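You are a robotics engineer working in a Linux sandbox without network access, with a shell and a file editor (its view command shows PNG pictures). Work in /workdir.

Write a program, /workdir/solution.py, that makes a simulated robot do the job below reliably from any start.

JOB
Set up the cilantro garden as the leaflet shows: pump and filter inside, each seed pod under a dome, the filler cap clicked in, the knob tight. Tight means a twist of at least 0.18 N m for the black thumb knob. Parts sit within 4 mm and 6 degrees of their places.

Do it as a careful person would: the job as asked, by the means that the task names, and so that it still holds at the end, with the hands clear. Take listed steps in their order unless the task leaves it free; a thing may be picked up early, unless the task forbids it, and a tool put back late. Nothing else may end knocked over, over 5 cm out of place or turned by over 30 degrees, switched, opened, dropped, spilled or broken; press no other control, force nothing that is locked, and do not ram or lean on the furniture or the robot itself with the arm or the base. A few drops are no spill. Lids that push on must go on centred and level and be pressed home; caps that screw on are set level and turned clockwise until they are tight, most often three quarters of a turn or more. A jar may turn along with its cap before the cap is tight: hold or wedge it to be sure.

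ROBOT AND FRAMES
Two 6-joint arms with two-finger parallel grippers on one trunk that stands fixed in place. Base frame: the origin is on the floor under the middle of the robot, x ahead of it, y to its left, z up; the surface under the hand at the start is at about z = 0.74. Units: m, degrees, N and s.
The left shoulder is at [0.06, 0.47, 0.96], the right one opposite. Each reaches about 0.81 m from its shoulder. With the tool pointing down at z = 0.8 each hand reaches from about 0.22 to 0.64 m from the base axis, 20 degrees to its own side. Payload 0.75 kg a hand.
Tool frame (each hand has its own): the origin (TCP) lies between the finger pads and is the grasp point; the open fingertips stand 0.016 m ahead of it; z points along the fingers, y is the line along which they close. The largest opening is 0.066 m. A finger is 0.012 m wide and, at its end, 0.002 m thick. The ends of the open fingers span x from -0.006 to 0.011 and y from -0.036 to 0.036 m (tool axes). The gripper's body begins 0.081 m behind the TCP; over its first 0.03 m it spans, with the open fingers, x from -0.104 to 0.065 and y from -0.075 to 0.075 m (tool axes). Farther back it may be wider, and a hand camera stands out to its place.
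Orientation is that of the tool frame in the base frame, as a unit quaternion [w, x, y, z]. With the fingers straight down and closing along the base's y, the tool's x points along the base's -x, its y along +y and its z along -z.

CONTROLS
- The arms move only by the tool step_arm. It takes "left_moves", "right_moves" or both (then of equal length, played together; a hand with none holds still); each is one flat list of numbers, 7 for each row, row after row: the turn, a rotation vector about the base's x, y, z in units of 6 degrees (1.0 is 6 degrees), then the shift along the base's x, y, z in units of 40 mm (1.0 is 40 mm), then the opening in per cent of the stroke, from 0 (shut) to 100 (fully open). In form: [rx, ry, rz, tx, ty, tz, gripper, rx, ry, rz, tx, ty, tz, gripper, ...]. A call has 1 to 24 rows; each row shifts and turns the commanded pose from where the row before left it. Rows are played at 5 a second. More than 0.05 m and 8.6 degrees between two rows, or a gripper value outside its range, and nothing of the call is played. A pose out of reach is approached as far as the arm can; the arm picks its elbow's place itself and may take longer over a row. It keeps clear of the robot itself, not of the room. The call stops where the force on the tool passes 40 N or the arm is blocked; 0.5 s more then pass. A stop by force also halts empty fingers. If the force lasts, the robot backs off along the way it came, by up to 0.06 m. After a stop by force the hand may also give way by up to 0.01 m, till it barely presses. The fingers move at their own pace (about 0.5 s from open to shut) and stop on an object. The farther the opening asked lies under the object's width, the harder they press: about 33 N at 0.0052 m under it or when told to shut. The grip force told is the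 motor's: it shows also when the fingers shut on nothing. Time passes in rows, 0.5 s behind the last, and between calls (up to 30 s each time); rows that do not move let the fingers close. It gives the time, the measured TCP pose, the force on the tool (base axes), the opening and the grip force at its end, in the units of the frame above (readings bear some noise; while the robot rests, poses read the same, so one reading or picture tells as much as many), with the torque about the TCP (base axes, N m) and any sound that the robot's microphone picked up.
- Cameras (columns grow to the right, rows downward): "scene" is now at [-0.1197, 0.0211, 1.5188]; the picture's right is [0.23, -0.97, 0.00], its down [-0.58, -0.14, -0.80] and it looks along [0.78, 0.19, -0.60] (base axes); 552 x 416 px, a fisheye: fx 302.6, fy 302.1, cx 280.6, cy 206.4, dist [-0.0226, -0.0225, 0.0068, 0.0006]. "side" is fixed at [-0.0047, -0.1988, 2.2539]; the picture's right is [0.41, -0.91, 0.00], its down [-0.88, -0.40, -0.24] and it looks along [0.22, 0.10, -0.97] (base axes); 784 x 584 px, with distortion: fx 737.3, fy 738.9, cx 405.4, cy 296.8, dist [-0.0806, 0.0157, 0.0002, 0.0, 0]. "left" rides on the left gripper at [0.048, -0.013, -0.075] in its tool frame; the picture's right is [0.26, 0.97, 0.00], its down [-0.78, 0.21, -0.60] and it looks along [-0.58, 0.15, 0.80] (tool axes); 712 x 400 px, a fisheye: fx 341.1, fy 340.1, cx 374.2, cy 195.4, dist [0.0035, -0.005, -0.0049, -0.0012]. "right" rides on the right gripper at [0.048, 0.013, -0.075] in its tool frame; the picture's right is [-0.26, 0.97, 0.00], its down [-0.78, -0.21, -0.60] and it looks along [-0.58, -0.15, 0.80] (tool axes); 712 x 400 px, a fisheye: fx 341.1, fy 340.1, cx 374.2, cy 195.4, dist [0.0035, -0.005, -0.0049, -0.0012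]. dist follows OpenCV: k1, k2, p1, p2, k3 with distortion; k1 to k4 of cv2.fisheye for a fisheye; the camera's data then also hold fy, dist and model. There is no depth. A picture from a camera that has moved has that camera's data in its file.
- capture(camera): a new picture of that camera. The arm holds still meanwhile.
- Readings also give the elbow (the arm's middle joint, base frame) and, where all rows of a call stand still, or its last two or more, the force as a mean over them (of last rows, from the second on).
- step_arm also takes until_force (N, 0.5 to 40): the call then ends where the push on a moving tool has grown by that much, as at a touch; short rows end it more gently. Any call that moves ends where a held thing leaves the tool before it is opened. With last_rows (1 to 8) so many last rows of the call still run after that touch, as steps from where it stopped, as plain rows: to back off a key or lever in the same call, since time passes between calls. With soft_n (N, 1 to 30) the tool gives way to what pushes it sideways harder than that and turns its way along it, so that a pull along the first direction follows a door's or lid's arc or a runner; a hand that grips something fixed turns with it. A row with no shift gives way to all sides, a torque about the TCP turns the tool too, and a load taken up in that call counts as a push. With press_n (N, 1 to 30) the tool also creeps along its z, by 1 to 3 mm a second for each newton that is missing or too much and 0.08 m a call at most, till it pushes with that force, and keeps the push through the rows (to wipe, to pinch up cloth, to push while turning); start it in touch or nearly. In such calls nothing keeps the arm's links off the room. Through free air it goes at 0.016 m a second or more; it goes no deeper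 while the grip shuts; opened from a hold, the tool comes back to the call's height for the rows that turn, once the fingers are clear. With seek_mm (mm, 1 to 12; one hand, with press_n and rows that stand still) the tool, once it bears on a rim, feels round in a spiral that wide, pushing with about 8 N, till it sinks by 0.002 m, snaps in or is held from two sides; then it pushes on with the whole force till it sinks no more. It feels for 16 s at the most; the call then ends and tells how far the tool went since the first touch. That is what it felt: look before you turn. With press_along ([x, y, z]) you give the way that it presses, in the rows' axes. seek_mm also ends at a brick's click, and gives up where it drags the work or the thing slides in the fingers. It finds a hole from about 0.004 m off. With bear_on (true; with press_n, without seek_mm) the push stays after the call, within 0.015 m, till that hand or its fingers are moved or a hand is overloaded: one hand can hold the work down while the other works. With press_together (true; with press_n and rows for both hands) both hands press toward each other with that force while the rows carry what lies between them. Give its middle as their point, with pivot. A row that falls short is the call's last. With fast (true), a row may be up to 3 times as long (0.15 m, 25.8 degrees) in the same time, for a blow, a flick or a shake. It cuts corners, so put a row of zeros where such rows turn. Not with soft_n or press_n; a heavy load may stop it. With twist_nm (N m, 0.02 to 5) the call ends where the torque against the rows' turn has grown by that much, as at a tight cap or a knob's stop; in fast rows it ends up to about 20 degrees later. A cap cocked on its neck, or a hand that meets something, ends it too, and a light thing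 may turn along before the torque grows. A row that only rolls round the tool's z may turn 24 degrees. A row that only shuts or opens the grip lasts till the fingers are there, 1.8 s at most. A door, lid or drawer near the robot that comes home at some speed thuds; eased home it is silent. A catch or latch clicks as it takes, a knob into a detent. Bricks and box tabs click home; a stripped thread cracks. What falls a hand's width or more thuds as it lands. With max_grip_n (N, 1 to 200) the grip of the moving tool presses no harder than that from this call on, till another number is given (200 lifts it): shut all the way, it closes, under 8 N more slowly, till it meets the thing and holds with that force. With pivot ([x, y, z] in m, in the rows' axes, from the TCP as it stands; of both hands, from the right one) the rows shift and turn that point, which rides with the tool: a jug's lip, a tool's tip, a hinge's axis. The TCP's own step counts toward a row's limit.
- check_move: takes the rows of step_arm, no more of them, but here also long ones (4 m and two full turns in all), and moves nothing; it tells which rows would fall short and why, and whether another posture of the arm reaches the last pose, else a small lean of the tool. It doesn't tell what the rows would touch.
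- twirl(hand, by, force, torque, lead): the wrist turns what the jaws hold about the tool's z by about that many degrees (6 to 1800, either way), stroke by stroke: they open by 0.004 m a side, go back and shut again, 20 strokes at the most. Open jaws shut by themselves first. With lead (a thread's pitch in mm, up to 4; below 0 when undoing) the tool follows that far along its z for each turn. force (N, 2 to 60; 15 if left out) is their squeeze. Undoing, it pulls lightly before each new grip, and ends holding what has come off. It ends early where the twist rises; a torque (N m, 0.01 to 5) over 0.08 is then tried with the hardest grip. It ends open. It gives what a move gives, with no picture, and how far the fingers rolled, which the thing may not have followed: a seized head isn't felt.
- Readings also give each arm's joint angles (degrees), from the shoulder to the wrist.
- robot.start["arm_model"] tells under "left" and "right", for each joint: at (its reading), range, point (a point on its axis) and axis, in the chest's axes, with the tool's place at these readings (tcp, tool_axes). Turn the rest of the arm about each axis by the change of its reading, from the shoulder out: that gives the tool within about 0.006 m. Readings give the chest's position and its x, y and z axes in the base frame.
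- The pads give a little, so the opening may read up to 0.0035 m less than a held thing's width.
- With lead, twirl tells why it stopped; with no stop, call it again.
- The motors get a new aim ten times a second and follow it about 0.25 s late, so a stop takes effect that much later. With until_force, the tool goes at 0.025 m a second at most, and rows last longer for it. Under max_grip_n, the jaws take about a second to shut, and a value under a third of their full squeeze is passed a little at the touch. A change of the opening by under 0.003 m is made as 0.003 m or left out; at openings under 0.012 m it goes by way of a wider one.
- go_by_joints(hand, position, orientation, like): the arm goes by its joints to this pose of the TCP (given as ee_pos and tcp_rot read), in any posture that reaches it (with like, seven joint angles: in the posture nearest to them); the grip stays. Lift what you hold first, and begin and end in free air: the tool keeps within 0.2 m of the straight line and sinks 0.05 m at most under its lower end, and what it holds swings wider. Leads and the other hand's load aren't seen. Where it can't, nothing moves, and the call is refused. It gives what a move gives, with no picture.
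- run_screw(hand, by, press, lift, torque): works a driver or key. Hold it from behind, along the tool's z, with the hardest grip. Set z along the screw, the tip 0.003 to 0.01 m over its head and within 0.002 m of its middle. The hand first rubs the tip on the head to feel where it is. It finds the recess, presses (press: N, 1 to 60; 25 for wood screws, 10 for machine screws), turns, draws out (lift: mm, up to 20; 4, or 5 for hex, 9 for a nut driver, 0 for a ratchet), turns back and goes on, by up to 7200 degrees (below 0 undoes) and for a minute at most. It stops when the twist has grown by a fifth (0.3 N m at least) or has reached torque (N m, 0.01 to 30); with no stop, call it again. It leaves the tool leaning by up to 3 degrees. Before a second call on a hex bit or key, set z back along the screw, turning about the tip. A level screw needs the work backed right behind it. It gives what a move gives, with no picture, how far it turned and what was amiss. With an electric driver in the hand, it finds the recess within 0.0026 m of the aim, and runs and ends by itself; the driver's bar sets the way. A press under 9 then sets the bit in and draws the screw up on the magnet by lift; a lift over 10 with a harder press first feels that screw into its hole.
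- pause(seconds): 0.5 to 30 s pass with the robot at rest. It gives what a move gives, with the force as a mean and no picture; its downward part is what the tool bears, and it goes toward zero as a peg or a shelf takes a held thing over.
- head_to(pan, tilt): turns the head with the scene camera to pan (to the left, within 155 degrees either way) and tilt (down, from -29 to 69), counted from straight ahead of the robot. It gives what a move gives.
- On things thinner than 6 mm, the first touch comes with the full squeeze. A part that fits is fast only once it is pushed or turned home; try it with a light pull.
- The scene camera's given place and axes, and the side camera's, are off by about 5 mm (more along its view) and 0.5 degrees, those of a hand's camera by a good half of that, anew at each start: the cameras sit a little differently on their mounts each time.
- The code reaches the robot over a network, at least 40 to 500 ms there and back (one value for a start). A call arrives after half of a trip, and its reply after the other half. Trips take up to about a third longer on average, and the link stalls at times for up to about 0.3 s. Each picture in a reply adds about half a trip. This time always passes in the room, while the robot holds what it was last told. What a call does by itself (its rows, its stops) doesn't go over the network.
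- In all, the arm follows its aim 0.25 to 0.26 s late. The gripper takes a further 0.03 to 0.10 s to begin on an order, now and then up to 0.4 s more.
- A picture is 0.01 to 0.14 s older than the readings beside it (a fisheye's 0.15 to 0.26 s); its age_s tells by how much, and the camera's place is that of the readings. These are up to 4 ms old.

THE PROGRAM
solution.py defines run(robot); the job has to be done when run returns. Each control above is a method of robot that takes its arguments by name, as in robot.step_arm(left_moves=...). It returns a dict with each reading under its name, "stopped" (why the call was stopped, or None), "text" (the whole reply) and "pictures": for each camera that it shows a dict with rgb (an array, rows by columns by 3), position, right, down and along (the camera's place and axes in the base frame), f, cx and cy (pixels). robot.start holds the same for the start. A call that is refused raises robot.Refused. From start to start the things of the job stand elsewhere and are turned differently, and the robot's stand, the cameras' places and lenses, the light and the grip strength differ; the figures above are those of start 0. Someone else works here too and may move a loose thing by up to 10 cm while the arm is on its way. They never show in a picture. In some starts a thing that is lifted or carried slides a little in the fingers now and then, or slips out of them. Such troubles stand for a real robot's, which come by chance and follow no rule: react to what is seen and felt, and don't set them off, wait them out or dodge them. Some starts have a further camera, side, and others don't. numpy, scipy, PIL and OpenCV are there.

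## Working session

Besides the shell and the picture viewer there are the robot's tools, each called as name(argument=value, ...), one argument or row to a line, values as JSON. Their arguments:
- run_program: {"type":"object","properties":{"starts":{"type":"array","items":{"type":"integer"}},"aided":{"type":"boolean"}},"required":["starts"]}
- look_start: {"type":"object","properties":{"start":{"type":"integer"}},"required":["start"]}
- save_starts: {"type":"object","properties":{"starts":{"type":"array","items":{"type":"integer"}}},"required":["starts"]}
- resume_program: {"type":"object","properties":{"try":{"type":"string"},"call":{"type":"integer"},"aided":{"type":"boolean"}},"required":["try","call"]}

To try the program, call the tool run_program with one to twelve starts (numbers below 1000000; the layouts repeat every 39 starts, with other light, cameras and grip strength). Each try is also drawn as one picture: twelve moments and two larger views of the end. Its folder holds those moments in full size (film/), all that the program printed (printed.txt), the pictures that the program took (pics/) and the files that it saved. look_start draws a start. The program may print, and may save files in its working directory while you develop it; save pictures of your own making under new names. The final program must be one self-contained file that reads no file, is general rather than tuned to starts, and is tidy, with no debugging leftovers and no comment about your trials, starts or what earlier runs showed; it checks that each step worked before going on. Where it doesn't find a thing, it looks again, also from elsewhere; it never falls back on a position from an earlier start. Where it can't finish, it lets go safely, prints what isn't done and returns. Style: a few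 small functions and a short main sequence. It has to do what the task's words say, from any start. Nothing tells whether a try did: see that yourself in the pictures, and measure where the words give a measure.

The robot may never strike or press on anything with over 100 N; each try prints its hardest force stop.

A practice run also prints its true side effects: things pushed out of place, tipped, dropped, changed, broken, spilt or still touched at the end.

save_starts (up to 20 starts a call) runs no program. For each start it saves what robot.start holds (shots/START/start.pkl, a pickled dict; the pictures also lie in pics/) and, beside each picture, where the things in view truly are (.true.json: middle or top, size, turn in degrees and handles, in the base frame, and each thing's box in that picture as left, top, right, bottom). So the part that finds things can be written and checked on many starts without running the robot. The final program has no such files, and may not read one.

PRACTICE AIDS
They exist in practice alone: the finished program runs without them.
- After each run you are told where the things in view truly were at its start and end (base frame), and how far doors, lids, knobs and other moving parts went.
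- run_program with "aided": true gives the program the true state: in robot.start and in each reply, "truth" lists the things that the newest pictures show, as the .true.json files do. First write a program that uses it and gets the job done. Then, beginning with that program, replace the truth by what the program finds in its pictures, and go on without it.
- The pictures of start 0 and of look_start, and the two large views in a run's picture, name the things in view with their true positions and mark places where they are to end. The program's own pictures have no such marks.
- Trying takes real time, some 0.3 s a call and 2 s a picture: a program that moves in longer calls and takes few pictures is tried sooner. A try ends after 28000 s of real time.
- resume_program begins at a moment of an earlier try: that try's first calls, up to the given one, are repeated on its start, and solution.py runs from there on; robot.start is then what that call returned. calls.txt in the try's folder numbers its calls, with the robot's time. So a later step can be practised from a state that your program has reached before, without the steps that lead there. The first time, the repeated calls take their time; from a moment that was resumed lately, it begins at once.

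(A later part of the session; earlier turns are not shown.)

```bash
cd /workdir/dev; cat src/4*; cat src/7*
```

```text
# ---------------------------------------------------------------- arms

SIGN = {"left": 1, "right": -1}
UPPER_ARM, FOREARM, WRIST = np.array([0.0595, 0, 0.3]), 0.3, 0.2
LOWEST = np.array([-130, -95, 28, -110, 11, -168])
HIGHEST = np.array([130, 73, 165, 110, 120, 168])
FRICTION, FRICTION_BY_REACH = np.array([0.24, 0.1, 0.34, 0.12, 0.1, 0.24]), np.array([0, 1.38, 0, 0, 0, 0])
SAG = np.array([0, 1.1, 1.1, 0, 0, 0])
STIFFNESS = np.array([80, 170, 225, 44, 87, 25])
DOUBT = np.array([0.8] * 3 + [2.0] * 3 + [0.001] * 3 + [0.3] * 3 + [0.002] * 3)
OPEN = 0.066
PAD, TIP = pose((0.003, 0, 0.011)), pose((0.003, 0, 0.016))
BODY = np.vstack([grid((-35, 0, 35), np.linspace(-75, 75, 7), (-81, -115)),
                  grid((-104, -80, -55), (-35, -12, 12, 35), (-81, -110, -140)),
                  grid((45, 65), (-30, 0, 30), (-65, -90, -115)),
                  grid((-40, 0, 40), (-40, 0, 40), (-150, -190, -230))]) / 1000


def shoulder(side):
    return np.array([0.06, 0.47 * SIGN[side], 0.96])


def forward(side, q):
    waist = spin(2, q[..., 0])
    forearm = waist @ spin(1, q[..., 1] + q[..., 2])
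    T = forearm @ spin(2, q[..., 3]) @ spin(1, q[..., 4]) @ spin(2, q[..., 5])
    elbow = shoulder(side) + (waist @ spin(1, q[..., 1]))[..., :3, :3] @ UPPER_ARM
    T[..., :3, 3] = elbow + forearm[..., :3, 2] * FOREARM + T[..., :3, 2] * WRIST
    return T


def backward(side, T):
    x, y, z = np.moveaxis(T[..., :3, 3] - T[..., :3, 2] * WRIST - shoulder(side), -1, 0)
    upper, offset = norm(UPPER_ARM), np.arctan2(UPPER_ARM[0], UPPER_ARM[2])
    bend = np.arccos(np.clip((x * x + y * y + z * z - upper ** 2 - FOREARM ** 2) / (2 * upper * FOREARM), -1, 1))
    slope = np.arctan2(np.hypot(x, y), z) - np.arctan2(FOREARM * np.sin(bend), upper + FOREARM * np.cos(bend))
    q = np.degrees([np.arctan2(y, x), slope - offset, bend + offset])
    W = spin(1, -q[1] - q[2]) @ spin(2, -q[0]) @ T
    wrist = np.degrees([np.arctan2(W[..., 1, 2], W[..., 0, 2]), np.radians(lean(W)),
                        np.arctan2(W[..., 2, 1], -W[..., 2, 0])])
    return np.moveaxis(np.concatenate([q, wrist]), 0, -1)


def give(side, q, force):
    """How far the joints' aims have to lead them for the tool to push with this force."""
    levers = (forward(side, q + 0.01 * np.eye(6)) - forward(side, q))[:, :3, 3] / np.radians(0.01)
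    return np.degrees(levers @ force / STIFFNESS)


def down(at, yaw=0, pitch=0):
    """The tool pointing down at a place, its fingers swung out by pitch toward the direction yaw."""
    return pose(at) @ spin(2, yaw) @ spin(1, 180 - np.asarray(pitch))


def hand_points(gap):
    """Points all over the gripper, in the tool's frame."""
    tip, base = (np.vstack([c, (c + c[[1, 3, 0, 2]]) / 2]) for c in (FINGER[:4], FINGER[4:]))
    finger = tip + (base - tip) * np.linspace(0, 1, 10)[:, None, None]
    return np.vstack(both_fingers(np.vstack([*finger, KNUCKLE]), gap) + [BODY])


def carried(T, points):
    """The points at each of many poses."""
    return points @ np.swapaxes(T[..., :3, :3], -1, -2) + T[..., None, :3, 3]


class Arm:
    """One arm, with the errors of its readings: six joint offsets, a tool offset and a base offset."""

    def __init__(self, robot, side):
        self.robot, self.side = robot, side
        self.errors, self.doubt, self.lead = np.zeros(15), DOUBT, np.zeros(6)
        self.opening, self.parked, self.clicked = 100.0, True, False
        self.meant = self.push = None
        self.axis = np.array([0, 0, -1.0])
        self.load = self.held = self.grasp = self.width = None
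        self.note(robot.start)
        self.mount = true_mount(robot.start["pictures"][side], side, self.gap)

    def note(self, reply):
        w, *axis = reply[self.side + "_tcp_rot"]
        turn = unit(np.array(axis)) * 2 * np.degrees(np.arctan2(norm(axis), w))
        self.q = backward(self.side, pose(reply[self.side + "_ee_pos"], turn))
        self.gap, self.reply = reply[self.side + "_finger_gap"], reply
        if self.push is None or reply.get("stopped"):
            self.meant, self.push = self.q, None
        if reply.get("stopped"):
            self.axis = forward(self.side, self.q)[:3, 2]
        self.clicked |= "snap" in str(reply.get("heard"))
        self.force = np.array(reply.get(self.side + "_mean force") or reply[self.side + "_force"])
        return reply

    def hand(self, q=None, errors=None):
        """Where the tool truly is at these joint readings."""
        q, e = self.q if q is None else q, self.errors if errors is None else errors
        return pose(e[12:]) @ forward(self.side, q + e[:6]) @ twist(e[6:12])

    def camera(self, q, errors=None):
        return self.hand(q, errors) @ self.mount

    def joints(self, T):
        e = self.errors
        return backward(self.side, pose(-e[12:]) @ T @ inv(twist(e[6:12]))) - e[:6]

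    def play(self, path, pushes=None, **options):
        """Plays joint places as rows. A joint's aim leads it by its friction, so that it arrives.

        With pushes, the tool is in touch and pushes with these forces; its aim then does not follow the readings."""
        def aim(q, push):
            return forward(self.side, q + self.lead + (0 if push is None else give(self.side, q, push)))
        last, rows = self.meant, []
        old = aim(last, self.push)
        for q, self.push in zip(path, pushes or [None] * len(path)):
            friction = FRICTION + FRICTION_BY_REACH * norm((backed(forward(self.side, q), WRIST)[:3, 3] - shoulder(self.side))[:2])
            moved = np.abs(q - last) > np.where((q - last) * self.lead > 0, 0, 0.03 + friction / 12)
            self.lead, last = np.where(moved, np.sign(q - last) * friction, self.lead), np.where(moved, q, last)
            new = aim(last, self.push)
            row = np.r_[untwist(new @ inv(old))[3:] / 6, (new - old)[:3, 3] / 0.04]
            count = int(max(norm(row[:3]) / 1.4, norm(row[3:]) / 1.2)) + 1
            rows += [[*row / count, self.opening]] * count
            old, self.meant = new, last
        return self.send(rows, **options)

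    def send(self, rows, **options):
        for row in rows:
            self.axis = apply(pose(turn=np.multiply(row[:3], 6)), self.axis)
        for k in range(0, len(rows), 24):
            moves = {self.side + "_moves": [float(x) for x in np.ravel(rows[k:k + 24])]}
            if self.note(self.robot.step_arm(**moves, **options))["stopped"]:
                break
            if "out of reach" in self.reply["text"]:
                self.note(self.robot.pause(seconds=1))
        return self.reply["stopped"]

    def rows(self, way, pace=0.04):
        """The joint places way(0) to way(1) in steps of at most pace, easing off at the end."""
        shares = np.linspace(0, 1, 25)
        T = forward(self.side, np.array([way(t) for t in shares]))
        steps = [max(norm((b - a)[:3, 3]) / pace, norm(untwist(inv(a) @ b)[3:]) / min(7, 1200 * pace))
                 for a, b in zip(T, T[1:])]
        length = np.r_[0, np.cumsum(steps)]
        marks = np.linspace(0, length[-1], int(length[-1]) + 2)[1:]
        if length[-1] * pace > 0.02:
            marks = np.r_[marks[:-1], length[-1] - 0.2 * marks[0], length[-1]]
        return [way(t) for t in np.interp(marks, length, shares)]

    def straight(self, start, end, pace=0.025):
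        x = untwist(inv(start) @ end)
        return self.rows(lambda t: self.joints(start @ twist(x * t)), pace)

    def curved(self, start, end, bow=0.0):
        """The way by the joints between two poses. It does not sag, and bows up and toward the shoulder by bow."""
        first, last = self.joints(start), self.joints(end)

        def way(t):
            T = self.hand(first + (last - first) * t)
            inward = unit((shoulder(self.side) - T[:3, 3]) * [1, 1, 0]) + [0, 0, 0.5]
            T = raised(T, max(0, start[2, 3] + (end - start)[2, 3] * t - T[2, 3]))
            return self.joints(pose(inward * bow * np.sin(np.pi * t)) @ T)
        return self.rows(way)

    def line(self, *poses, pace=0.025, **options):
        starts = (self.hand(self.meant),) + poses
        return self.play(sum((self.straight(a, b, pace) for a, b in zip(starts, poses)), []), **options)

    def work(self, *steps, pace=0.003, **options):
        """Goes through poses in touch with something; each step is a pose and the force to push with there."""
        path, pushes, start = [], [np.zeros(3) if self.push is None else self.push], self.hand(self.meant)
        for T, force in steps:
            rows = self.straight(start, T, pace)
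            rows += rows[-1:] * int(norm(force - pushes[-1]) / 5 + 1)
            pushes += [*np.linspace(pushes[-1], force, len(rows))[1:], np.array(force, float)]
            path, start = path + rows, T
        return self.play(path, pushes[1:], **options)

    def settle(self, T, within=0.001, tries=3):
        for _ in range(tries):
            now = self.hand()
            if norm((T - now)[:3, 3] * [1, 1, 0.6]) < within and norm(untwist(inv(now) @ T)[3:]) < within * 800:
                break
            self.line(T)

    def anchor(self):
        """Gives the arm its aim anew, so that the aim's axis is known: round it, the wrist alone can roll."""
        aim = forward(self.side, self.q - SAG)
        half, self.axis = cv2.Rodrigues(aim[:3, :3])[0].ravel() / 2, aim[:3, 2]
        self.note(self.robot.go_by_joints(hand=self.side, position=aim[:3, 3].tolist(),
                                          orientation=np.r_[np.cos(norm(half)), unit(half) * np.sin(norm(half))].tolist()))

    def roll(self, angle, step, **options):
        count, self.push = int(abs(angle) / step) + 1, None
        return self.send([[*self.axis * angle / count / 6, 0, 0, 0, self.opening]] * count, **options)

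    def torque(self):
        """The twist with which the tool turns its load clockwise."""
        return -np.array(self.reply[self.side + "_torque"]) @ self.hand()[:3, 2]

    def shift(self, way, count=1, **options):
        """Moves the aim by this much, wherever the tool has got to."""
        return self.send([[0, 0, 0, *np.array(way) / count / 0.04, self.opening]] * count, **options)

    def spread(self, gap, **options):
        self.opening = float(np.clip(100 * gap / OPEN, 0, 100))
        return self.shift((0, 0, 0), **options)


# ---------------------------------------------------------------- bringing the tank within reach

BENCH = 0.313 + 0.032j
SHELF = pose((0.115, 0.0, 0.833))
PINCHES = [(complex(x, y), 0) for x in (-0.1, -0.055, 0.055, 0.1) for y in (-0.0571, 0.0571)] + [
    (-0.0571j, 0), (-0.1463, 90), (0.1463, 90)]


def track_garden(world):
    """Finds the tank with all that is on it again, from the head. Gives that view."""
    for arm in world.arms:
        if not arm.parked:
            park(world, arm)
    view, tank = world.picture(), world.of(TANK)[0]
    garden, hidden, fits = Group([tank] + [t for t in world.garden() if t is not tank], TANK, DECK), hidden_by([world.plate]), []
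    for x, y, yaw in grid((0, -0.07, 0.07), (0, -0.07, 0.07), (0, -14, 14, -28, 28)):
        T = pose(tank.pose[:3, 3] + [x, y, 0], (0, 0, yaw)) @ pose(-tank.pose[:3, 3]) @ tank.pose
        fits.append(view.fit(garden, T, [0.04, 0.04, 0.001, 0.1, 0.1, 8], [0.04, 0.04, 0, 0, 0, 8], hidden))
    T, share, _ = max(fits, key=lambda fit: fit[1])
    DBG("locate", view, tank, T, share)
    if share < 0.3:
        raise Trouble("the tank is lost")
    world.move_garden(flatten(T, tank.pose) @ inv(tank.pose))
    return view


def slide(place, turn, pinch, shift):
    """The tank's place and turn (complex numbers) after a point of it is pulled along a straight line."""
    lever = pinch * turn
    before = np.angle(lever * np.conj(shift))
    after = 2 * np.arctan(np.tan(before / 2) * np.exp(-np.abs(shift * lever) / (np.abs(lever) ** 2 + 0.09 ** 2)))
    swing = np.exp(1j * (after - before))
    return place + lever + shift - lever * swing, turn * swing


def tank_pose(place, turn):
    return pose((place.real, place.imag, TABLE), (0, 0, np.angle(turn, deg=True)))


def off_bench(place, turn):
    socket = np.abs(place + 0.044j * turn - complex(*shoulder("left")[:2]))
    return np.abs(place - BENCH) + 0.12 * np.abs(turn.real) + 4 * np.maximum(0, socket - 0.532)


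def reachable(*points):
    spans = [np.abs(np.array(np.broadcast_arrays(*points)) - complex(*shoulder(side)[:2])) for side in SIGN]
    return np.any([span.max(0) < 0.585 for span in spans], 0) & (points[-1].real > 0.25)


def pulls(world, tank):
    """Plans of two pulls that bring the tank to the bench, the best first.

    Gives for each the first pinch, the tank's poses in the first pull and in both, and the things in the way."""
    start = complex(*tank.pose[:2, 3]), complex(*tank.pose[:2, 0])
    spots, span = np.array([p for p, _ in PINCHES]), np.arange(-0.3, 0.301, 0.015)
    k, shift = (x.ravel() for x in np.meshgrid(np.arange(len(spots)), (span[:, None] + 1j * span).ravel()))
    held = start[0] + spots[k] * start[1]
    k, shift = (x[reachable(held, held + shift) & (np.abs(shift) > 0.01)] for x in (k, shift))
    place, turn = (x[:, None] for x in slide(*start, spots[k], shift))
    held, goal = place + spots * turn, BENCH + spots * 1j * np.sign(turn.imag)
    second = np.where(reachable(held, goal) & (off_bench(place, turn) > 0.012), goal - held, 0)
    cost = (8 * np.maximum(0.01, off_bench(*slide(place, turn, spots, second))) + off_bench(place, turn) / 2
            + np.abs(shift)[:, None] + np.abs(second) + 0.1 * (second != 0))
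    i, j = np.unravel_index(np.argsort(cost, None)[:4000], cost.shape)
    shares = np.linspace(0, 1, 9)
    places, turns = np.concatenate([slide(*start, spots[k[i], None], shift[i, None] * shares),
                                    slide(place[i], turn[i], spots[j, None], second[i, j, None] * shares)], 2)
    others = [thing for thing in world.things if thing not in world.garden() and thing.pose[2, 3] < 0.8]
    gaps = []
    for thing in others:
        rim = apply(thing.pose, thing.shape.points[::len(thing.shape.points) // 16]) @ [1, 1j, 0]
        local = (rim - places[..., None]) / turns[..., None]
        gaps.append(np.maximum(np.abs(local.real) - 0.152, np.abs(local.imag) - 0.06).min(2))
    gaps = np.array(gaps)
    blocked = gaps[..., 1:].min(2) < np.clip(gaps[..., 0] - 0.002, 0.012, 0.025)
    corners = places[..., None] + turns[..., None] * (grid((-0.152, 0, 0.152), (-0.06, 0.06)) @ [1, 1j])
    room = world.room[tuple(np.moveaxis(cells(np.stack([corners.real, corners.imag, 0 * corners.real], -1)), -1, 0))].min(2)
    fine = (room.min(1) > min(0.02, room[0, 0] - 0.004)) & (corners.real.min((1, 2)) > 0.215)
    cost = cost[i, j] + np.array([0.1 + 2 * thing.shape.radius for thing in others]) @ blocked + 5 * ~fine
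    for n in np.argsort(cost)[:300]:
        poses = [tank_pose(*state) for state in zip(places[n], turns[n])]
        yield PINCHES[k[i[n]]], poses[:9], poses, [thing for thing, hit in zip(others, blocked[:, n]) if hit]


def best_pinch(world, tank, pinch, poses, blockers):
    """The arm and the tool's pose in the tank's frame for a pull, or None."""
    grips = pose((pinch[0].real, pinch[0].imag, 0.043)) @ spin(2, pinch[1] + np.array([0, 180]))
    tools = (grips[:, None] @ spin(1, 180 + np.array([-20, -10, 0, 10, 20])) @ inv(PAD)).reshape(-1, 4, 4)
    path = np.array(poses)[::2, None] @ tools
    costs = np.array([effort(world, arm, path, 0.024, tank, *blockers).sum(0)
                      + NO_WAY * (np.abs(np.diff(arm.joints(path), axis=0)).max((0, 2)) > 90) for arm in world.arms])
    side, k = np.unravel_index(costs.argmin(), costs.shape)
    return (world.arms[side], tools[k]) if costs.min() < NO_WAY else None


def pull(world, tank, arm, tool, poses):
    arm.opening = 100
    travel(world, arm, backed(tank.pose @ tool, 0.07))
    seen = locate(world, look(world, arm), tank)
    if seen is None:
        return
    arm.opening = 100 * 0.026 / OPEN
    arm.line(backed(seen @ tool, 0.045))
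    arm.settle(backed(seen @ tool, 0.045), 0.003, 1)
    arm.line(seen @ tool, pace=0.012)
    arm.settle(seen @ tool, 0.002, 2)
    arm.spread(0, max_grip_n=200)
    arm.line(*(T @ tool for T in poses[1:]), pace=0.012)
    lag = (poses[-1] @ tool - arm.hand())[:3, 3] * [1, 1, 0]
    DBG("pull", arm, poses[-1] @ tool)
    arm.shift(lag, 3)
    arm.shift(-0.8 * lag, 2)
    world.move_garden(poses[-1] @ inv(tank.pose))
    arm.spread(0.026)
    arm.line(backed(arm.hand(), 0.06), pace=0.015)


def bring_tank(world):
    """Pulls the tank to where both hands reach all of it. The deck waits on the robot's base meanwhile."""
    for _ in range(24):
        tank, deck = world.of(TANK)[0], world.of(DECK)[0]
        if off_bench(complex(*tank.pose[:2, 3]), complex(*tank.pose[:2, 0])) < 0.025:
            return
        if deck.pose[2, 3] < 0.8:
            spot = SHELF @ spin(2, 90 * np.sign(deck.pose[1, 0]))
            plan = best_grasp(world, deck, raised(spot, 0.008))
            DBG("plan", deck, plan)
            if plan[0] >= NO_WAY:
                put_aside(world, deck, (BENCH.real, np.sign(deck.pose[1, 3]) * 0.3, 0), then=raised(spot, 0.008))
                continue
            pick(world, deck, *plan[1:])
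            set_down(world, plan[1], spot)
        for pinch, poses, swept, blockers in pulls(world, tank):
            how = best_pinch(world, tank, pinch, poses, blockers)
            if how and all(best_grasp(world, thing, thing.pose)[0] < NO_WAY for thing in blockers):
                break
        else:
            raise Trouble("there is no way to pull the tank near")
        DBG("pulls", pinch, swept, blockers, how)
        if blockers:
            side = -1 if blockers[0].kind in (BASKET, POD, DOME) else 1
            taken = [apply(T, TANK.shape.points * [1.12, 1.3, 1]) for T in swept]
            put_aside(world, blockers[0], (0.4, 0.35 * side, 0), taken)
        else:
            pull(world, tank, *how, poses)
            track_garden(world)
    raise Trouble("the tank does not come near")
```

```bash
cd /workdir/dev; cat src/1*; cat why.py t9.py fake.py lib.py; cat lg.sh
```

```text
"""Sets up the cilantro garden. Lengths are in m (shapes in mm), angles in degrees, poses are 4 x 4."""
import itertools

import cv2
import numpy as np
from numpy.linalg import inv, norm

TABLE = 0.74


# ---------------------------------------------------------------- geometry

def pose(at=(0, 0, 0), turn=(0, 0, 0)):
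    T = np.eye(4)
    T[:3, :3], T[:3, 3] = cv2.Rodrigues(np.radians(np.array(turn, float)))[0], at
    return T


def spin(axis, angles):
    """Turns about one axis, for one angle or an array of them."""
    a, (i, j) = np.radians(angles), ((1, 2), (2, 0), (0, 1))[axis]
    T = np.tile(np.eye(4), np.shape(a) + (1, 1))
    T[..., i, i] = T[..., j, j] = np.cos(a)
    T[..., j, i], T[..., i, j] = np.sin(a), -np.sin(a)
    return T


def twist(x):
    return pose(x[:3], x[3:])


def untwist(T):
    axis = np.array([T[2, 1] - T[1, 2], T[0, 2] - T[2, 0], T[1, 0] - T[0, 1]])
    return np.r_[T[:3, 3], unit(axis) * np.degrees(np.arctan2(norm(axis), np.trace(T[:3, :3]) - 1))]


def apply(T, points):
    return np.asarray(points) @ T[:3, :3].T + T[:3, 3]


def unit(v):
    return v / (norm(v, axis=-1, keepdims=True) + 1e-15)


def raised(T, height):
    return pose((0, 0, height)) @ T


def backed(T, way):
    return T @ pose((0, 0, -way))


def heading(T):
    return np.degrees(np.arctan2(T[..., 1, 0], T[..., 0, 0]))


def lean(T):
    return np.degrees(np.arccos(np.clip(T[..., 2, 2], -1, 1)))


def grid(*axes):
    return np.stack(np.meshgrid(*axes, indexing="ij"), -1).reshape(-1, len(axes))


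def box(x, y, z0, z1, length, width, solid=True):
    return False, solid, x, y, z0, z1, length / 2, width / 2


def cone(x, y, z0, z1, bottom, top=None, solid=True):
    return True, solid, x, y, z0, z1, bottom / 2, (top or bottom) / 2


class Shape:
    """A solid made of boxes and cones that are added in turn, or cut away together with all above them."""

    def __init__(self, *pieces, step=2.0, smooth=False):
        self.pieces, self.step, self.smooth = pieces, step, smooth
        self.hulls = [self.creases(*piece)[0] / 1000 for piece in pieces if piece[1]]
        points, ways = np.hstack([self.creases(*piece) for piece in pieces])
        across = np.where(np.abs(ways[:, 2:]) > 0.5, [1.0, 0, 0], [0, 0, 1.0])[:, None]
        turns = (np.arange(8)[:, None] + 0.5) * np.pi / 4
        around = across * np.cos(turns) + np.cross(ways[:, None], across) * np.sin(turns)
        inside = self.distance((points[:, None] + 0.3 * around) / 1000) < 0
        keep = (inside.sum(1) > 0) & (inside.sum(1) < (5 if smooth else 4))
        self.points, self.ways = points[keep] / 1000, ways[keep]
        self.outward = -unit((around * inside[..., None]).sum(1))[keep]
        self.low, self.high = self.points.min(0), self.points.max(0)
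        cells = grid(*(np.linspace(a, b, int((b - a) / max(0.0018, step / 2500)) + 2) for a, b in zip(self.low, self.high)))
        self.skin = cells[np.abs(self.distance(cells) + 0.0006) < 0.0011]
        self.middle = self.skin.mean(0)
        self.radius = norm(self.points - self.middle, axis=1).max()

    def creases(self, is_round, _, x, y, z0, z1, a, b):
        """Points on the edges of one piece, and the ways those edges run."""
        edges = []
        for z, r in ((z0, a), (z1, b)) if is_round else ():
            t = np.linspace(0, 2 * np.pi, int(2 * np.pi * r / self.step) + 8, endpoint=False)
            edges.append([np.c_[x + r * np.cos(t), y + r * np.sin(t), z + 0 * t], np.c_[-np.sin(t), np.cos(t), 0 * t]])
        half = np.array([a, b, (z1 - z0) / 2])
        for axis in () if is_round else range(3):
            count = max(1, int(2 * half[axis] / self.step))
            spots = np.roll(grid((2 * np.arange(count) + 1) / count - 1, (-1, 1), (-1, 1)), axis, 1)
            edges.append([[x, y, (z0 + z1) / 2] + half * spots, 0 * spots + np.eye(3)[axis]])
        return np.hstack(edges)

    def distance(self, points):
        X, Y, Z = np.moveaxis(np.asarray(points, np.float32) * 1000, -1, 0)
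        out = np.full(X.shape, 1e4, np.float32)
        for is_round, solid, x, y, z0, z1, a, b in self.pieces:
            if is_round:
                d = np.sqrt((X - x) ** 2 + (Y - y) ** 2) - (a + (b - a) * np.clip((Z - z0) / (z1 - z0), 0, 1))
            else:
                d = np.maximum(np.abs(X - x) - a, np.abs(Y - y) - b)
            d = np.maximum(d, (np.maximum(z0 - Z, Z - z1) if solid else z0 - Z) - 0.001)
            out = np.minimum(out, d) if solid else np.maximum(out, -d)
        return out / 1000

    def blocks(self, points, ways):
        steps = np.geomspace(0.0008, min(0.16, 2 * self.radius), 56)[:, None]
        return (self.distance(points[:, None] + ways[:, None] * steps) < -1e-4).any(1)

    def outline(self, eye):
        """The edges and the cones' flanks that an eye sees: points, and the ways they run."""
        edges = [[self.points, self.ways, self.outward]]
        for is_round, solid, x, y, z0, z1, a, b in self.pieces:
            e = eye * 1000 - [x, y, z0]
            cos = (a + (b - a) / (z1 - z0) * e[2]) / np.hypot(e[0], e[1])
            for sign in (-1, 1) if is_round and solid and abs(cos) < 1 else ():
                t = np.arctan2(e[1], e[0]) + sign * np.arccos(cos)
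                out, count = np.array([np.cos(t), np.sin(t), 0]), max(1, int((z1 - z0) / self.step))
                flank = (b - a) * out + [0, 0, z1 - z0]
                spots = ([x, y, z0] + a * out + flank * (np.arange(count)[:, None] + 0.5) / count) / 1000
                edges.append([spots, 0 * spots + unit(flank), 0 * spots + out])
        points, ways, outward = np.hstack(edges)
        hidden = self.blocks(points + outward * 1e-4, unit(eye - points))
        if self.smooth:
            hidden |= self.blocks(points + outward * 1e-4, unit(points - eye)) & (points[:, 2] > 0)
        return points[~hidden], ways[~hidden]


from lib import *
def why(w,th):
    rows=[]
    for arm,(grip,width) in itertools.product(w.arms,th.kind.grips):
        tools=th.pose@th.kind.turns[:,None]@grip@spin(1,180-LEANS)@inv(PAD)
        T=tools.reshape(-1,4,4);q=arm.joints(T);m=np.minimum(q-LOWEST,HIGHEST-q);q2=arm.joints(raised(T,.04));m2=np.minimum(q2-LOWEST,HIGHEST-q2).min(1)
        pts=hand_points(min(OPEN,width+SLACK));c=w.clearance(carried(T,np.vstack([pts,pts[::3]-[0,0,.03]])))
        for i in range(len(T)):
            if lean(T[i])>105: rows.append((min(m[i].min()-3,m2[i]-3,(c[i]-.001)*1000),arm.side,at(T[i]),'w%.0f'%(width*1e3),'joint',m[i].argmin(),'%.0f up %.0f'%(m[i].min(),m2[i]),'clear %.1f'%(c[i]*1e3)))
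    for r in sorted(rows,key=lambda r:-r[0])[:4]: print('  ','%.1f'%r[0],*r[1:])
if __name__=='__main__':
  for st,n,k in ((40,460,POD),(42,695,POST),(50,252,FILTER)):
    w=ck(f'031_start{st}',n);th=[t for t in w.of(k) if t.home is None][0];print(st,at(th.pose));why(w,th)
import lib
from lib import *
import re
lib.HIGHEST[1]=72.5
def why2(w,th):
    for short,slack in ((0,0),(0.003,0),(0.003,0.006),(0.005,0.006)):
        rows=[]
        for arm,(grip,width) in itertools.product(w.arms,th.kind.grips):
            tools=th.pose@th.kind.turns[:,None]@grip@spin(1,180-np.arange(-130,131,5))@inv(PAD)@pose((0,0,-short))
            T=tools.reshape(-1,4,4);q=arm.joints(T);m=np.minimum(q-LOWEST,HIGHEST-q);q2=arm.joints(raised(T,.04));m2=np.minimum(q2-LOWEST,HIGHEST-q2).min(1)
            ok=(lean(T)>112)&(m.min(1)>-3);T,m,m2=T[ok],m[ok],m2[ok]
            if not len(T): continue
            pts=hand_points(min(OPEN,width+SLACK));c=w.clearance(carried(T,np.vstack([pts,pts[::3]-[0,0,.03]])),slack=slack)
            for i in range(len(T)):
                rows.append((min(m[i].min()-3,m2[i]-3,(c[i]-.001)*1000),arm.side,at(T[i]),'w%.0f'%(width*1e3),'joint',m[i].argmin(),'%.0f up %.0f'%(m[i].min(),m2[i]),'clear %.1f'%(c[i]*1e3)))
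        for r in sorted(rows,key=lambda r:-r[0])[:1]: print('  ',short,slack,'%.1f'%r[0],*r[1:])
for s,k,n in ((12,POD,403),(13,BASKET,268),(14,BASKET,320),(16,LAMP,650),(17,DOME,636),(19,PUMP,48),(79,POD,458)):
    w=ck(f'036_start{s}',n);th=max([t for t in w.of(k) if t.home is None],key=lambda t:t.pose[0,3]);print(s,n,k.name,at(th.pose),'room',w.room[tuple(cells(th.pose[:3,3]))]);why2(w,th)
import lib
from lib import *
from scipy.spatial.transform import Rotation as Rot
class Sim:
    class Refused(Exception): pass
    def __init__(s):
        s.start=FakeRobot.start;s.T={d:forward(d,q_of(s.start,d)) for d in SIGN};s.gap={d:.066 for d in SIGN};s.t=0;s.n=0;s.width=.03
    def reply(s):
        r={'stopped':None,'text':''};s.t+=.8;s.n+=1
        for d in SIGN:
            x,y,z,w=Rot.from_matrix(s.T[d][:3,:3]).as_quat();r.update({d+'_ee_pos':s.T[d][:3,3].copy(),d+'_tcp_rot':[w,x,y,z],d+'_finger_gap':s.gap[d],d+'_force':[0,0,0],d+'_torque':[0,0,0]})
        return r
    def step_arm(s,**k):
        for d in SIGN:
            for r in np.reshape(k.get(d+'_moves',[]),(-1,7)):
                assert norm(r[:3])*6<=8.6 and norm(r[3:6])*.04<=.05,r
                p=s.T[d][:3,3]+r[3:6]*.04;s.T[d]=pose(turn=r[:3]*6)@s.T[d];s.T[d][:3,3]=p;s.t+=.2;s.gap[d]=r[6]*.00066 or s.width
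        return s.reply()
    def capture(s,camera): return s.start
    def pause(s,seconds): s.t+=seconds-.5;return s.reply()
lib.FRICTION=FRICTION*1e-3;lib.FRICTION_BY_REACH=0;lib.STIFFNESS=STIFFNESS*1e3
lib.look=lambda w,a:w.picture(a) if a.load and a.load.kind in (DECK,LAMP,KNOB) else w.robot.pause(.5);lib.locate=lambda w,v,t,loose=0:t.pose;lib.check_hold=lambda w,a,v:1;lib.check_seat=lib.run_down=lambda *a:None;lib.sight_stud=lambda w,v:(0,0,0)
def tg(w):
    for a in w.arms:
        if not a.parked: park(w,a)
lib.track_garden=tg;lib.tighten=lambda a:True;Arm.anchor=lambda s:0
_pick=lib.pick
def pick(w,t,a,tool,width): w.robot.width=width;_pick(w,t,a,tool,width)
lib.pick=pick
def rec(w,t): raise SystemExit
lib.recover=rec
def D(k,*a):
    if k=='plan': print('%s%s%.1f'%(a[0].kind.name[:4],a[1][1] and a[1][1].side[0].upper(),a[1][0]),end=' ')
    if k=='peek': print('PEEK',*a,end=' ')
    if k=='aside': print('ASIDE',a[0],a[3][0],end=' ')
    if k=='route' and (a[2]<.008 or a[3]): print('[rise %.2f bow %.2f clear %.3f beyond %.0f]'%a,end=' ')
lib.DBG=D;lib.diff=lambda *a:0
for st in map(int,sys.argv[1:]):
    w,V=offline(st) if st>=0 else (ck('036_start%d'%-st,48),0);w.robot=Sim()
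    for a in w.arms: a.robot=w.robot;a.parked=False;a.note(w.robot.start)
    t0=time.time()
    try: assemble(w)
    except SystemExit: pass
    print('\n',st,'calls',w.robot.n,'sim %.0f'%w.robot.t,'cpu %.0f'%(time.time()-t0))
import glob,pickle,sys,time
def DBG(*a): pass
exec(''.join(open(f).read() for f in sorted(glob.glob('/workdir/dev/src/[1-8]_*.py'))))
from plot import grid as sheet, panel
np.set_printoptions(precision=4, suppress=True, linewidth=170)
def bright(im,g=.75,top=230): return np.clip(255*(im/top)**g,0,255).astype(np.uint8)
def draw(view,items,scale=2,crop=None,hidden=None):
    im=cv2.resize(bright(view.rgb),None,fx=scale,fy=scale,interpolation=cv2.INTER_CUBIC);pts=[]
    for k,(shape,T) in enumerate(items):
        P,D=view.edges(shape,T,hidden);uv=(view.project(P)+.5)*scale-.5;pts.append(uv)
        for u in uv: cv2.circle(im,tuple(np.round(u*16).astype(int)),12,[(255,0,255),(0,255,255),(255,255,0),(0,255,0)][k%4],-1,cv2.LINE_AA,4)
    if crop:
        c=np.vstack(pts);c=(c.min(0)+c.max(0))/2 if len(c) else np.array([356,200])*scale
        im=cv2.getRectSubPix(im,crop,tuple(float(v) for v in np.round(c)))
    return im
def label(im,t): cv2.putText(im,str(t),(4,14),0,.45,(255,255,255),3);cv2.putText(im,str(t),(4,14),0,.45,(200,0,0),1);return im
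def show(ims,n): sheet(ims,n,'/workdir/tmp/m.png')
NAMES={'garden tank':'tank','green deck':'deck','water pump':'pump','blue filter':'filter','net basket':'basket','cilantro seed pod':'pod','clear dome':'dome'}
def truths(l): return [(NAMES[t['name']],pose([*t['centre'][:2],t['foot_top_z'][0]],[0,0,t['yaw']])) for t in l['truth']]
class Fake:
    def __init__(s,start): s.start=start
BY={k.name:k for ks in KINDS for k in ks}
def surveyed(st):
    Vs,Ts,wood=pickle.load(open(f'/workdir/tmp/sv_{st}.pkl','rb'));V=[]
    for lens,T,free in Vs: v=View(lens);v.pose=T;v.free=free;V.append(v)
    return V,[Thing(BY[n],T) for n,T in Ts],wood
class FakeRobot:
    start=pickle.load(open('/workdir/shots/0/start.pkl','rb'))
def offline(st):
    V,T,maps=surveyed(st);w=World(FakeRobot);w.things=T;w.wood,w.room,w.table=maps;w.bare=w.wood>0;return w,V

def spied(run):
    import ast
    L=open((glob.glob(f'/workdir/runs/{run}/spy.txt')+glob.glob(f'/workdir/runs/{run}*/spy.txt'))[0]).read().split('\n');out={}
    for a,b in zip(L[::2],L[1::2]):
        d={'head':a,'text':b}
        for part in b.strip().split(' | '):
            k,_,v=part.partition(': ')
            try: d[k]=ast.literal_eval(v)
            except Exception: pass
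        out[int(a.split()[0])]=d
    return out
def q_of(r,side):
    w,*ax=r[side+'_tcp_rot'];return backward(side,pose(r[side+'_ee_pos'],unit(np.array(ax))*2*np.degrees(np.arctan2(norm(ax),w))))
def jac(side,q):
    T=forward(side,q);out=[]
    for d in np.eye(6)*1e-3:
        U=forward(side,q+d);out.append(np.r_[(U-T)[:3,3],np.radians(untwist(U@inv(T))[3:])]/np.radians(1e-3))
    return np.array(out).T
def ck(run,n):
    import zlib,io
    d={'robot':FakeRobot}
    for k in [k for ks in KINDS+[(PLATE,)] for k in ks]:
        d['k'+k.name],d['s'+k.name]=k,k.shape
        for i,h in enumerate(k.homes): d['h%d'%i+k.name]=h
    for nm,c in globals().items():
        if isinstance(c,type): d['c'+nm]=c
    u=pickle.Unpickler(io.BytesIO(zlib.decompress(open(glob.glob(f'/workdir/runs/{run}*/ck{n:04d}.bin')[0],'rb').read())));u.persistent_load=d.get;return u.load()

def mm(T): return '(%.1f %.1f %.1f | %.1f %.1f %.1f)' % (*(untwist(T) * ([1e3] * 3 + [1] * 3)),)
def diff(A, B): return '[%.1f %.1f %.1f | %.1f %.1f %.1f]' % (*(A - B)[:3, 3] * 1e3, *untwist(A @ inv(B))[3:])
def at(T): return '<%.0f %.0f %.0f y%.0f l%.0f>' % (*T[:3, 3] * 1e3, heading(T), lean(T))
lg () { awk -v a=$2 -v b=$3 '{ if ($1+0>0 && $1!="call") n=$1+0; if (n>=a && n<=b) print }' /workdir/runs/$1/log.txt | sed -E 's/to aim \([^)]*\)//; s/ +/ /g; s/to home//; s/^ ?([0-9]+) [0-9]+/\1/' | grep -vE "${5:-locate (deck|tank)|route}" | cut -c1-${4:-110}; }
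```

```bash
cd /workdir/dev; cat src/5*; . lg.sh; lg 037_start22 515 600 150
```

```text
# ---------------------------------------------------------------- what is where

CELL, LEAFLET_SLOPE = 0.004, 0.36
FIELD = grid(0.12 + CELL * np.arange(190), CELL * np.arange(-180, 180), [0]).reshape(190, 360, 3)


def cells(points):
    return np.int32(np.clip(np.round((points - FIELD[0, 0])[..., :2] / CELL), 0, np.array(FIELD.shape[:2]) - 1))


class Thing:
    def __init__(self, kind, T):
        self.kind, self.shape, self.pose = kind, kind.shape, T
        self.home = None
        self.sightings = []

    def middle(self):
        return apply(self.pose, self.shape.middle)

    def distance(self, points):
        return self.shape.distance(apply(inv(self.pose), points))


def hidden_by(things):
    def hidden(points, eye):
        out, ways = np.zeros(len(points), bool), unit(eye - points)
        for thing in things:
            low, high = thing.shape.low - 0.001, thing.shape.high + 0.001
            starts, rays = apply(inv(thing.pose), points), ways @ thing.pose[:3, :3] + 1e-9
            first, last = np.sort([(low - starts) / rays, (high - starts) / rays], 0)
            first, last = np.maximum(first.max(1), 0.002), np.minimum(last.min(1), norm(eye - points, axis=1))
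            met = (first < last) & ~out
            if met.any():
                steps = np.linspace(first[met], last[met], 32)[..., None]
                out[met] = (thing.shape.distance(starts[met] + rays[met] * steps) < 0.0005).any(0)
        return out
    return hidden


class Group:
    """Things that move as one, in the frame of the first. Only those of the given kinds show edges."""

    def __init__(self, things, *kinds):
        self.things, self.kinds = [Thing(thing.kind, inv(things[0].pose) @ thing.pose) for thing in things], kinds

    def outline(self, eye):
        edges = []
        for thing in self.things:
            if thing.kind in self.kinds:
                points, ways = thing.shape.outline(apply(inv(thing.pose), eye))
                points, ways = apply(thing.pose, points), ways @ thing.pose[:3, :3].T
                shown = ~hidden_by([other for other in self.things if other is not thing])(points, eye)
                edges.append([points[shown], ways[shown]])
        return np.hstack(edges)


def footprint(points):
    return cv2.fillConvexPoly(np.zeros(FIELD.shape[:2], np.uint8), cv2.convexHull(cells(points)[:, ::-1].copy()), 1)


def flatten(U, T):
    """The pose U, kept at the height and tilt of T."""
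    return pose([*U[:2, 3], T[2, 3]], (0, 0, heading(U @ inv(T)))) @ pose(-T[:3, 3]) @ T


def colour_map(views, colours, z):
    """The share of the views that show each cell of the field, at this height, in one of these colours."""
    field, shown, weight = FIELD + [0, 0, z], 0, 0.3
    for view in views:
        pixels, near = view.project(field), norm(field - view.pose[:3, 3], axis=2) ** -2
        shown = shown + near * view.sample(view.coloured(*colours) * view.unknown, pixels)
        weight = weight + near * view.sample(view.unknown, pixels)
    return np.float32((shown + 0.1) / weight)


def guesses(views, kind, rest, count, level, area):
    """Likely poses of a kind on a level area: where the views show its colour on its footprint and not around it."""
    shape, upright = kind.shape, lean(rest) < 1
    heights = apply(rest, shape.hulls[-1 if kind is GAUGE else 0])[:, 2]
    shown = np.mean([colour_map(views, kind.colours, level + heights.min() + share * np.ptp(heights))
                     for share in (0.1, 0.5, 0.9)], 0) ** 2
    yaws = np.arange(0, 360 / (len(kind.turns) if upright else 1), 16 if len(kind.turns) == ROUND else 6)
    poses = spin(2, yaws) @ pose(-apply(rest, shape.middle) * [1, 1, 0]) @ rest
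    scores, size = [], int(shape.radius / CELL) + 8
    for T in poses:
        foot = np.zeros((2 * size + 1,) * 2, np.uint8)
        for points in shape.hulls:
            cv2.fillConvexPoly(foot, cv2.convexHull(np.int32(8 * (apply(T, points)[:, 1::-1] / CELL + size))), 1, shift=3)
        halo = cv2.dilate(foot, np.ones((9, 9))) - cv2.dilate(foot, np.ones((3, 3)))
        scores.append(cv2.filter2D(shown, -1, foot / foot.sum() - halo / halo.sum()))
    best, turn, out = np.max(scores, 0) * area, np.argmax(scores, 0), []
    flips = [0] if len(yaws) == 1 else [0, 45, 90, 135] if upright and shape.radius < 0.05 else [0, 180]
    while len(out) < count and best.max() > 0.02:
        i, j = np.unravel_index(best.argmax(), best.shape)
        out.append([pose(FIELD[i, j] + [0, 0, level], (0, 0, flip)) @ poses[turn[i, j]] for flip in flips])
        cv2.circle(best, (int(j), int(i)), int(min(shape.radius, 0.04) / CELL), 0, -1)
    return sum(out, [])


def judge(views, kind, T, hidden):
    """Fits a guess in the views that show it best. Gives how well it agrees with them, and its pose."""
    shape, worth = kind.shape, []
    for view in views:
        points = apply(T, shape.skin[::len(shape.skin) // 40])
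        worth.append((view.sample(view.unknown, view.project(points)) > 0).mean() ** 2
                     / norm(points.mean(0) - view.pose[:3, 3]))
    scores, weights = [0], [0.05]
    for rank, k in enumerate(np.argsort(worth)[::-1][:4]):
        if worth[k] > 0.1 and (rank < 2 or max(scores) > 0.1):
            view, reach = views[k], 0.008 + shape.radius / 20
            span = [reach, reach, 0, 0, 0, (0 if len(kind.turns) == ROUND and lean(T) < 1 else 0.7 / shape.radius)]
            U, share, _ = view.fit(shape, T, [0.004, 0.004, 0.002, 0.5, 0.5, 4], span if rank == 0 else None, hidden,
                                   pose(apply(T, shape.middle)))
            scores.append(share * view.match(kind, U, view.unknown))
            weights.append(worth[k])
            T = flatten(U, T) if rank == 0 else T
    return np.average(scores, weights=weights), T


class Head:
    """The scene camera, with the error of its given pose."""

    def __init__(self):
        self.errors, self.doubt = np.zeros(6), np.array([0.005] * 3 + [0.5] * 3)

    def camera(self, given, errors=None):
        return given @ twist(self.errors if errors is None else errors)


class Shot:
    """Where a camera was for one picture, and how that place changes with each error of its arm or head."""

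    def __init__(self, rig, reading):
        self.rig, self.reading = rig, reading
        self.rates = np.transpose([untwist(rig.camera(reading, rig.errors + nudge) @ inv(self.camera())) / nudge.sum()
                                   for nudge in np.diag(rig.doubt) / 100])

    def camera(self):
        return self.rig.camera(self.reading)


class World:
    def __init__(self, robot):
        self.robot, self.head = robot, Head()
        self.arms = [Arm(robot, side) for side in SIGN]
        self.things, self.gone, self.bare = [], [], FIELD[..., 0] < 0
        self.plate, self.tight = Thing(PLATE, pose((0, 0, 0.78))), False
        DBG("world", self)

    def of(self, kind):
        return [thing for thing in self.things if thing.kind is kind]

    def lacks(self, kind):
        return len(self.of(kind)) < len(kind.homes)

    def take(self, thing):
        self.things.remove(thing)
        self.forget(thing)
        thing.home = None
        return thing

    def forget(self, thing):
        """Parts a thing that moves from its sightings. They still tell about the arms."""
        self.gone.append(Thing(thing.kind, thing.pose))
        self.gone[-1].sightings, thing.sightings = thing.sightings, []

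    def garden(self):
        return [thing for thing in self.things if thing.kind is TANK or thing.home is not None]

    def move_garden(self, move):
        for thing in self.garden():
            self.forget(thing)
            thing.pose = move @ thing.pose

    def hidden(self, *but):
        return hidden_by([thing for thing in self.things if thing not in but] + [self.plate])

    def picture(self, arm=None):
        """A view from the hand of an arm, or else from the head."""
        name = arm.side if arm else "scene"
        if arm:
            arm.note(self.robot.pause(seconds=0.5))
        view = View(self.robot.capture(camera=name)["pictures"][name])
        view.shot = Shot(arm, arm.q) if arm else Shot(self.head, view.pose)
        if arm:
            view.pose = arm.mount
            for corners in both_fingers(FINGER, arm.gap) + both_fingers(KNUCKLE, arm.gap):
                view.cover(corners)
        view.pose = view.shot.camera()
        for other in () if arm else self.arms:
            view.cover(apply(other.hand(), hand_points(other.gap)))
        view.bare = view.free
        for holder in [arm] if arm else self.arms:
            if holder.load:
                load = view.silhouette(holder.load.shape, holder.hand() @ holder.held)
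                view.free = view.free * (1 - cv2.dilate(load, np.ones((9, 9) if arm else (3, 3))))
        DBG("view", view)
        return view

    def chart(self, views):
        """Maps the table: its outline, and the part of it that is not taken up by anything but known things."""
        self.mark_known(views, self.things)
        self.bare |= colour_map(views, ("wood", "tan"), TABLE) > 0.6
        wood = np.uint8(self.bare)
        for thing in self.things:
            wood |= footprint(apply(thing.pose, thing.shape.points))
        wood = cv2.morphologyEx(cv2.morphologyEx(wood, cv2.MORPH_CLOSE, np.ones((5, 5))), cv2.MORPH_OPEN, np.ones((7, 7)))
        outline = max(cv2.findContours(wood, cv2.RETR_EXTERNAL, cv2.CHAIN_APPROX_SIMPLE)[0], key=cv2.contourArea)
        self.table = cv2.erode(cv2.fillConvexPoly(0 * wood, cv2.convexHull(outline), 1), np.ones((5, 5)))
        self.wood = cv2.morphologyEx(cv2.fillPoly(0 * wood, [outline], 1), cv2.MORPH_CLOSE, np.ones((21, 21)),
                                     borderValue=0)
        wall = FIELD[..., 1] < FIELD[self.wood > 0, 1].min()
        leaflet = (self.wood == 0) & (FIELD[..., 0] > 0.58) & (FIELD[..., 1] < 0.3)
        self.room = CELL * (cv2.distanceTransform(np.uint8(~wall & ~leaflet), cv2.DIST_L2, 5) - 1)

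    def clearance(self, points, *but, slack=0.0):
        """How far each set of points stays from the table, the wall, the leaflet, the robot and the things."""
        height = points[..., 2] - TABLE
        i, j = np.moveaxis(cells(points - height[..., None] * [LEAFLET_SLOPE, 0, 0]), -1, 0)
        out = np.minimum(height, self.room[i, j] - 0.005 + slack)
        for thing in self.things + [self.plate]:
            if thing not in but:
                near = norm(points - thing.middle(), axis=-1) < thing.shape.radius + 0.04
                out[near] = np.minimum(out[near], thing.distance(points[near]))
        return out.min(-1)

    def mark_known(self, views, things):
        for view in views:
            view.unknown = view.free * (1 - view.silhouette(PLATE.shape, self.plate.pose))
            for thing in things:
                own = cv2.dilate(view.coloured(*thing.kind.colours), np.ones((5, 5)))
                view.unknown *= 1 - own * cv2.dilate(view.silhouette(thing.shape, thing.pose), np.ones((3, 3)))

    def align(self, view):
        """Turns a hand's view till all known things lie on their edges."""
        points, ways = np.hstack([view.edges(thing.shape, thing.pose, self.hidden(thing)) for thing in self.things])
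        for span, fine in ((7, 3), (1.5, 1.5)) if len(points) > 60 else ():
            view.pose = view.pose @ inv(twist(view.search(points, ways, view.pose, [0] * 3 + [span] * 3, fine)))

    def survey(self, views):
        """Finds all things and the arms' errors from a view of the head and views of the hands."""
        self.find(views[:1])
        for view in views:
            if view is not views[0]:
                view.pose = view.shot.camera()
                self.align(view)
            self.sight(view, [0.008, 0.008, 0, 0, 0, 0])
            self.adjust()
        for _ in range(2):
            self.things, self.bare = [], FIELD[..., 0] < 0
            for view in views:
                view.pose = view.shot.camera()
            self.find(views)
            for view in views:
                self.sight(view)
            self.adjust()
        self.chart(views)

    def is_free(self, thing):
        skin = apply(thing.pose, thing.shape.skin[::20])
        return all(other.distance(skin).min() > -0.002 and (other.kind in (TANK, DECK) and other in self.garden() or norm(
            (other.middle() - thing.middle()) * [1, 1, 0.66]) > 0.02) for other in self.things)

    def find(self, views):
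        """Looks for the things that are not known yet, in those parts of the views that known things leave free."""
        self.chart(views)
        for kinds in KINDS * 2:
            wanted, count = [kind for kind in kinds if self.lacks(kind)], 2 * sum(len(kind.homes) for kind in kinds) + 1
            self.mark_known(views if wanted else (), self.things)
            found = [(*judge(views, kind, T, self.hidden()), kind)
                     for kind in wanted for T in guesses(views, kind, kind.rests[0], count, TABLE, self.table)]
            for score, T, kind in sorted(found, key=lambda f: -f[0]):
                if score > 0.1 and self.lacks(kind) and self.is_free(Thing(kind, T)):
                    self.things.append(Thing(kind, T))
                    DBG('found', self.things[-1], score)

    def find_stray(self, views, kind, least):
        """Adds the best seen unknown thing of a kind, however it lies on the table or the garden. Tells if there is one."""
        self.chart(views)
        floors, found = [(TABLE, self.table)], []
        for under, height in ((TANK, 0.013), (DECK, 0.0077), (BASKET, 0.0438)):
            things = [thing for thing in self.garden() if thing.kind is under]
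            if things and (under is not TANK or self.lacks(DECK) or self.of(DECK)[0].home is None):
                area = footprint(np.vstack([apply(thing.pose, thing.shape.points) for thing in things]))
                floors.append((things[0].pose[2, 3] + height, area))
        for rest, floor in itertools.product(kind.rests, floors):
            for T in guesses(views, kind, rest, 3, *floor):
                score, T = judge(views, kind, T, self.hidden())
                found.append((score * (1 if rest is kind.rests[0] else 0.9), Thing(kind, T)))
        for score, thing in sorted(found, key=lambda f: -f[0]):
            if score > least and self.is_free(thing):
                self.things.append(thing)
                DBG('found', thing, score)
                return True
        return False

    def sight(self, view, span=None):
        """Notes where this view shows the known things."""
        for thing in self.things:
            near = norm(thing.middle() - view.pose[:3, 3]) < 0.55 or view.shot.rig is self.head
            if near and (thing.home is None or thing.kind is DECK):
                U, share, H = view.fit(thing.shape, thing.pose, [0.006] * 3 + [1.5] * 2 + [3], span, self.hidden(thing))
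                if share > 0.45:
                    spread = inv(H + np.diag([1e3] * 3 + [1e-3] * 3)) + np.diag([0.0007 ** 2] * 3 + [0.3 ** 2] * 3)
                    thing.sightings.append((view.shot, inv(view.pose) @ U, inv(spread)))

    def adjust(self):
        """Finds the errors of arms and cameras, and the places of the things, that best agree with all sightings."""
        rigs, marks = self.arms + [self.head], [thing for thing in self.things + self.gone if thing.sightings]
        first = dict(zip(rigs, np.cumsum([0] + [len(rig.errors) for rig in rigs])))
        prior = np.r_[(*(rig.doubt for rig in rigs), np.tile([0.05, 0.05, 10], len(marks)))] ** -2.0
        fixed = len(prior) - 3 * len(marks)
        for softness in (100, 20, 8):
            A, b = np.diag(prior), -prior * np.r_[(*(rig.errors for rig in rigs), np.zeros(3 * len(marks)))]
            cameras = {shot: shot.camera() for shot in {s[0] for thing in marks for s in thing.sightings}}
            for k, thing in enumerate(marks):
                for shot, seen, W in thing.sightings:
                    U = cameras[shot] @ seen
                    miss = np.r_[(U - thing.pose)[:3, 3], untwist(U @ thing.pose.T * np.pad(np.ones((3, 3)), (0, 1)))[3:]]
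                    J = np.c_[shot.rates, -np.eye(6)[:, [0, 1, 5]]]
                    J[:3, :-3] += np.cross(np.radians(shot.rates[3:].T), U[:3, 3]).T
                    columns = np.r_[first[shot.rig] + np.arange(len(shot.rig.errors)), fixed + 3 * k + np.arange(3)]
                    weighted = J.T @ W / (1 + miss @ W @ miss / softness)
                    A[np.ix_(columns, columns)] += weighted @ J
                    b[columns] -= weighted @ miss
            step = np.linalg.solve(A, b)
            for rig in rigs:
                rig.errors = rig.errors + step[first[rig]:][:len(rig.errors)]
            for thing, (x, y, yaw) in zip(marks, step[fixed:].reshape(-1, 3)):
                thing.pose = pose(thing.pose[:3, 3] + [x, y, 0], (0, 0, yaw)) @ pose(-thing.pose[:3, 3]) @ thing.pose
        for thing in self.things:
            if thing.home is not None and thing.kind is not DECK:
                thing.pose = self.of(thing.kind.on)[0].pose @ thing.home


520 locate post share 0.88 [-0.2 0.8 1.6 | 0.3 -0.3 0.4]
520 seat post (0.2 0.8 2.5 | 0.3 0.3 0.2) 2.6
520 step ===== lamp cpu 96
520 plan lamp <677 79 740 y-98 l0> cost 1000.0 None
Trouble: there is no way to move the lamp
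529 locate lamp share 0.85 [-0.8 -1.2 4.4 | -0.3 -1.6 -0.1]
529 locate lamp share 0.77 [1.3 -1.0 3.7 | -0.2 -3.0 0.5]
529 map 22 things
529 step ===== lamp cpu 101
529 plan lamp <676 78 744 y-99 l2> cost 1000.0 None
Trouble: there is no way to move the lamp
537 locate lamp share 0.85 [-0.2 0.3 0.2 | -0.0 -0.1 -0.1]
537 locate lamp share 0.75 [1.2 0.5 -0.3 | 0.3 -0.6 0.6]
537 map 22 things
537 step ===== lamp cpu 106
537 plan lamp <676 79 745 y-99 l2> cost 1000.0 None
Trouble: there is no way to move the lamp
545 locate lamp share 0.87 [0.4 -0.1 -0.0 | -0.0 -0.2 -0.1]
545 locate lamp share 0.79 [2.3 -0.1 -0.5 | 0.1 -1.1 0.5]
545 map 22 things
545 step ===== lamp cpu 112
545 plan lamp <676 79 745 y-99 l2> cost 1000.0 None
Trouble: there is no way to move the lamp
553 locate lamp share 0.90 [-0.1 -0.2 0.0 | 0.1 0.1 0.1]
553 locate lamp share 0.77 [2.1 -0.2 -0.6 | -0.0 -1.0 0.4]
553 map 22 things
553 step ===== lamp cpu 118
553 plan lamp <676 78 745 y-98 l2> cost 1000.0 None
Trouble: there is no way to move the lamp
561 locate lamp share 0.87 [-0.2 -0.4 -0.3 | -0.0 0.0 -0.1]
561 locate lamp share 0.77 [1.3 0.2 -0.6 | 0.2 -0.6 0.6]
561 map 22 things
561 step ===== lamp cpu 124
561 plan lamp <676 78 744 y-98 l2> cost 1000.0 None
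Trouble: there is no way to move the lamp
569 locate lamp share 0.86 [-0.1 0.2 0.1 | -0.0 0.2 -0.1]
569 locate lamp share 0.75 [1.6 -0.1 -0.2 | 0.1 -1.0 0.5]
569 map 22 things
569 step ===== lamp cpu 130
569 plan lamp <677 78 744 y-98 l2> cost 1000.0 None
Trouble: there is no way to move the lamp
Stopped: there is no way to move the lamp
Not done: lamp, knob, tightening the knob
END call 571 clock 1007 real time 2175 cpu 130
TRUTH [('n tank', [0.306, 0.025, 0.78], -92.0), ('r pump', [0.291, 0.038, 0.774], 88.0), ('filter', [0.29, 0.002, 0.771], -92.0), ('n deck', [0.306, 0
```

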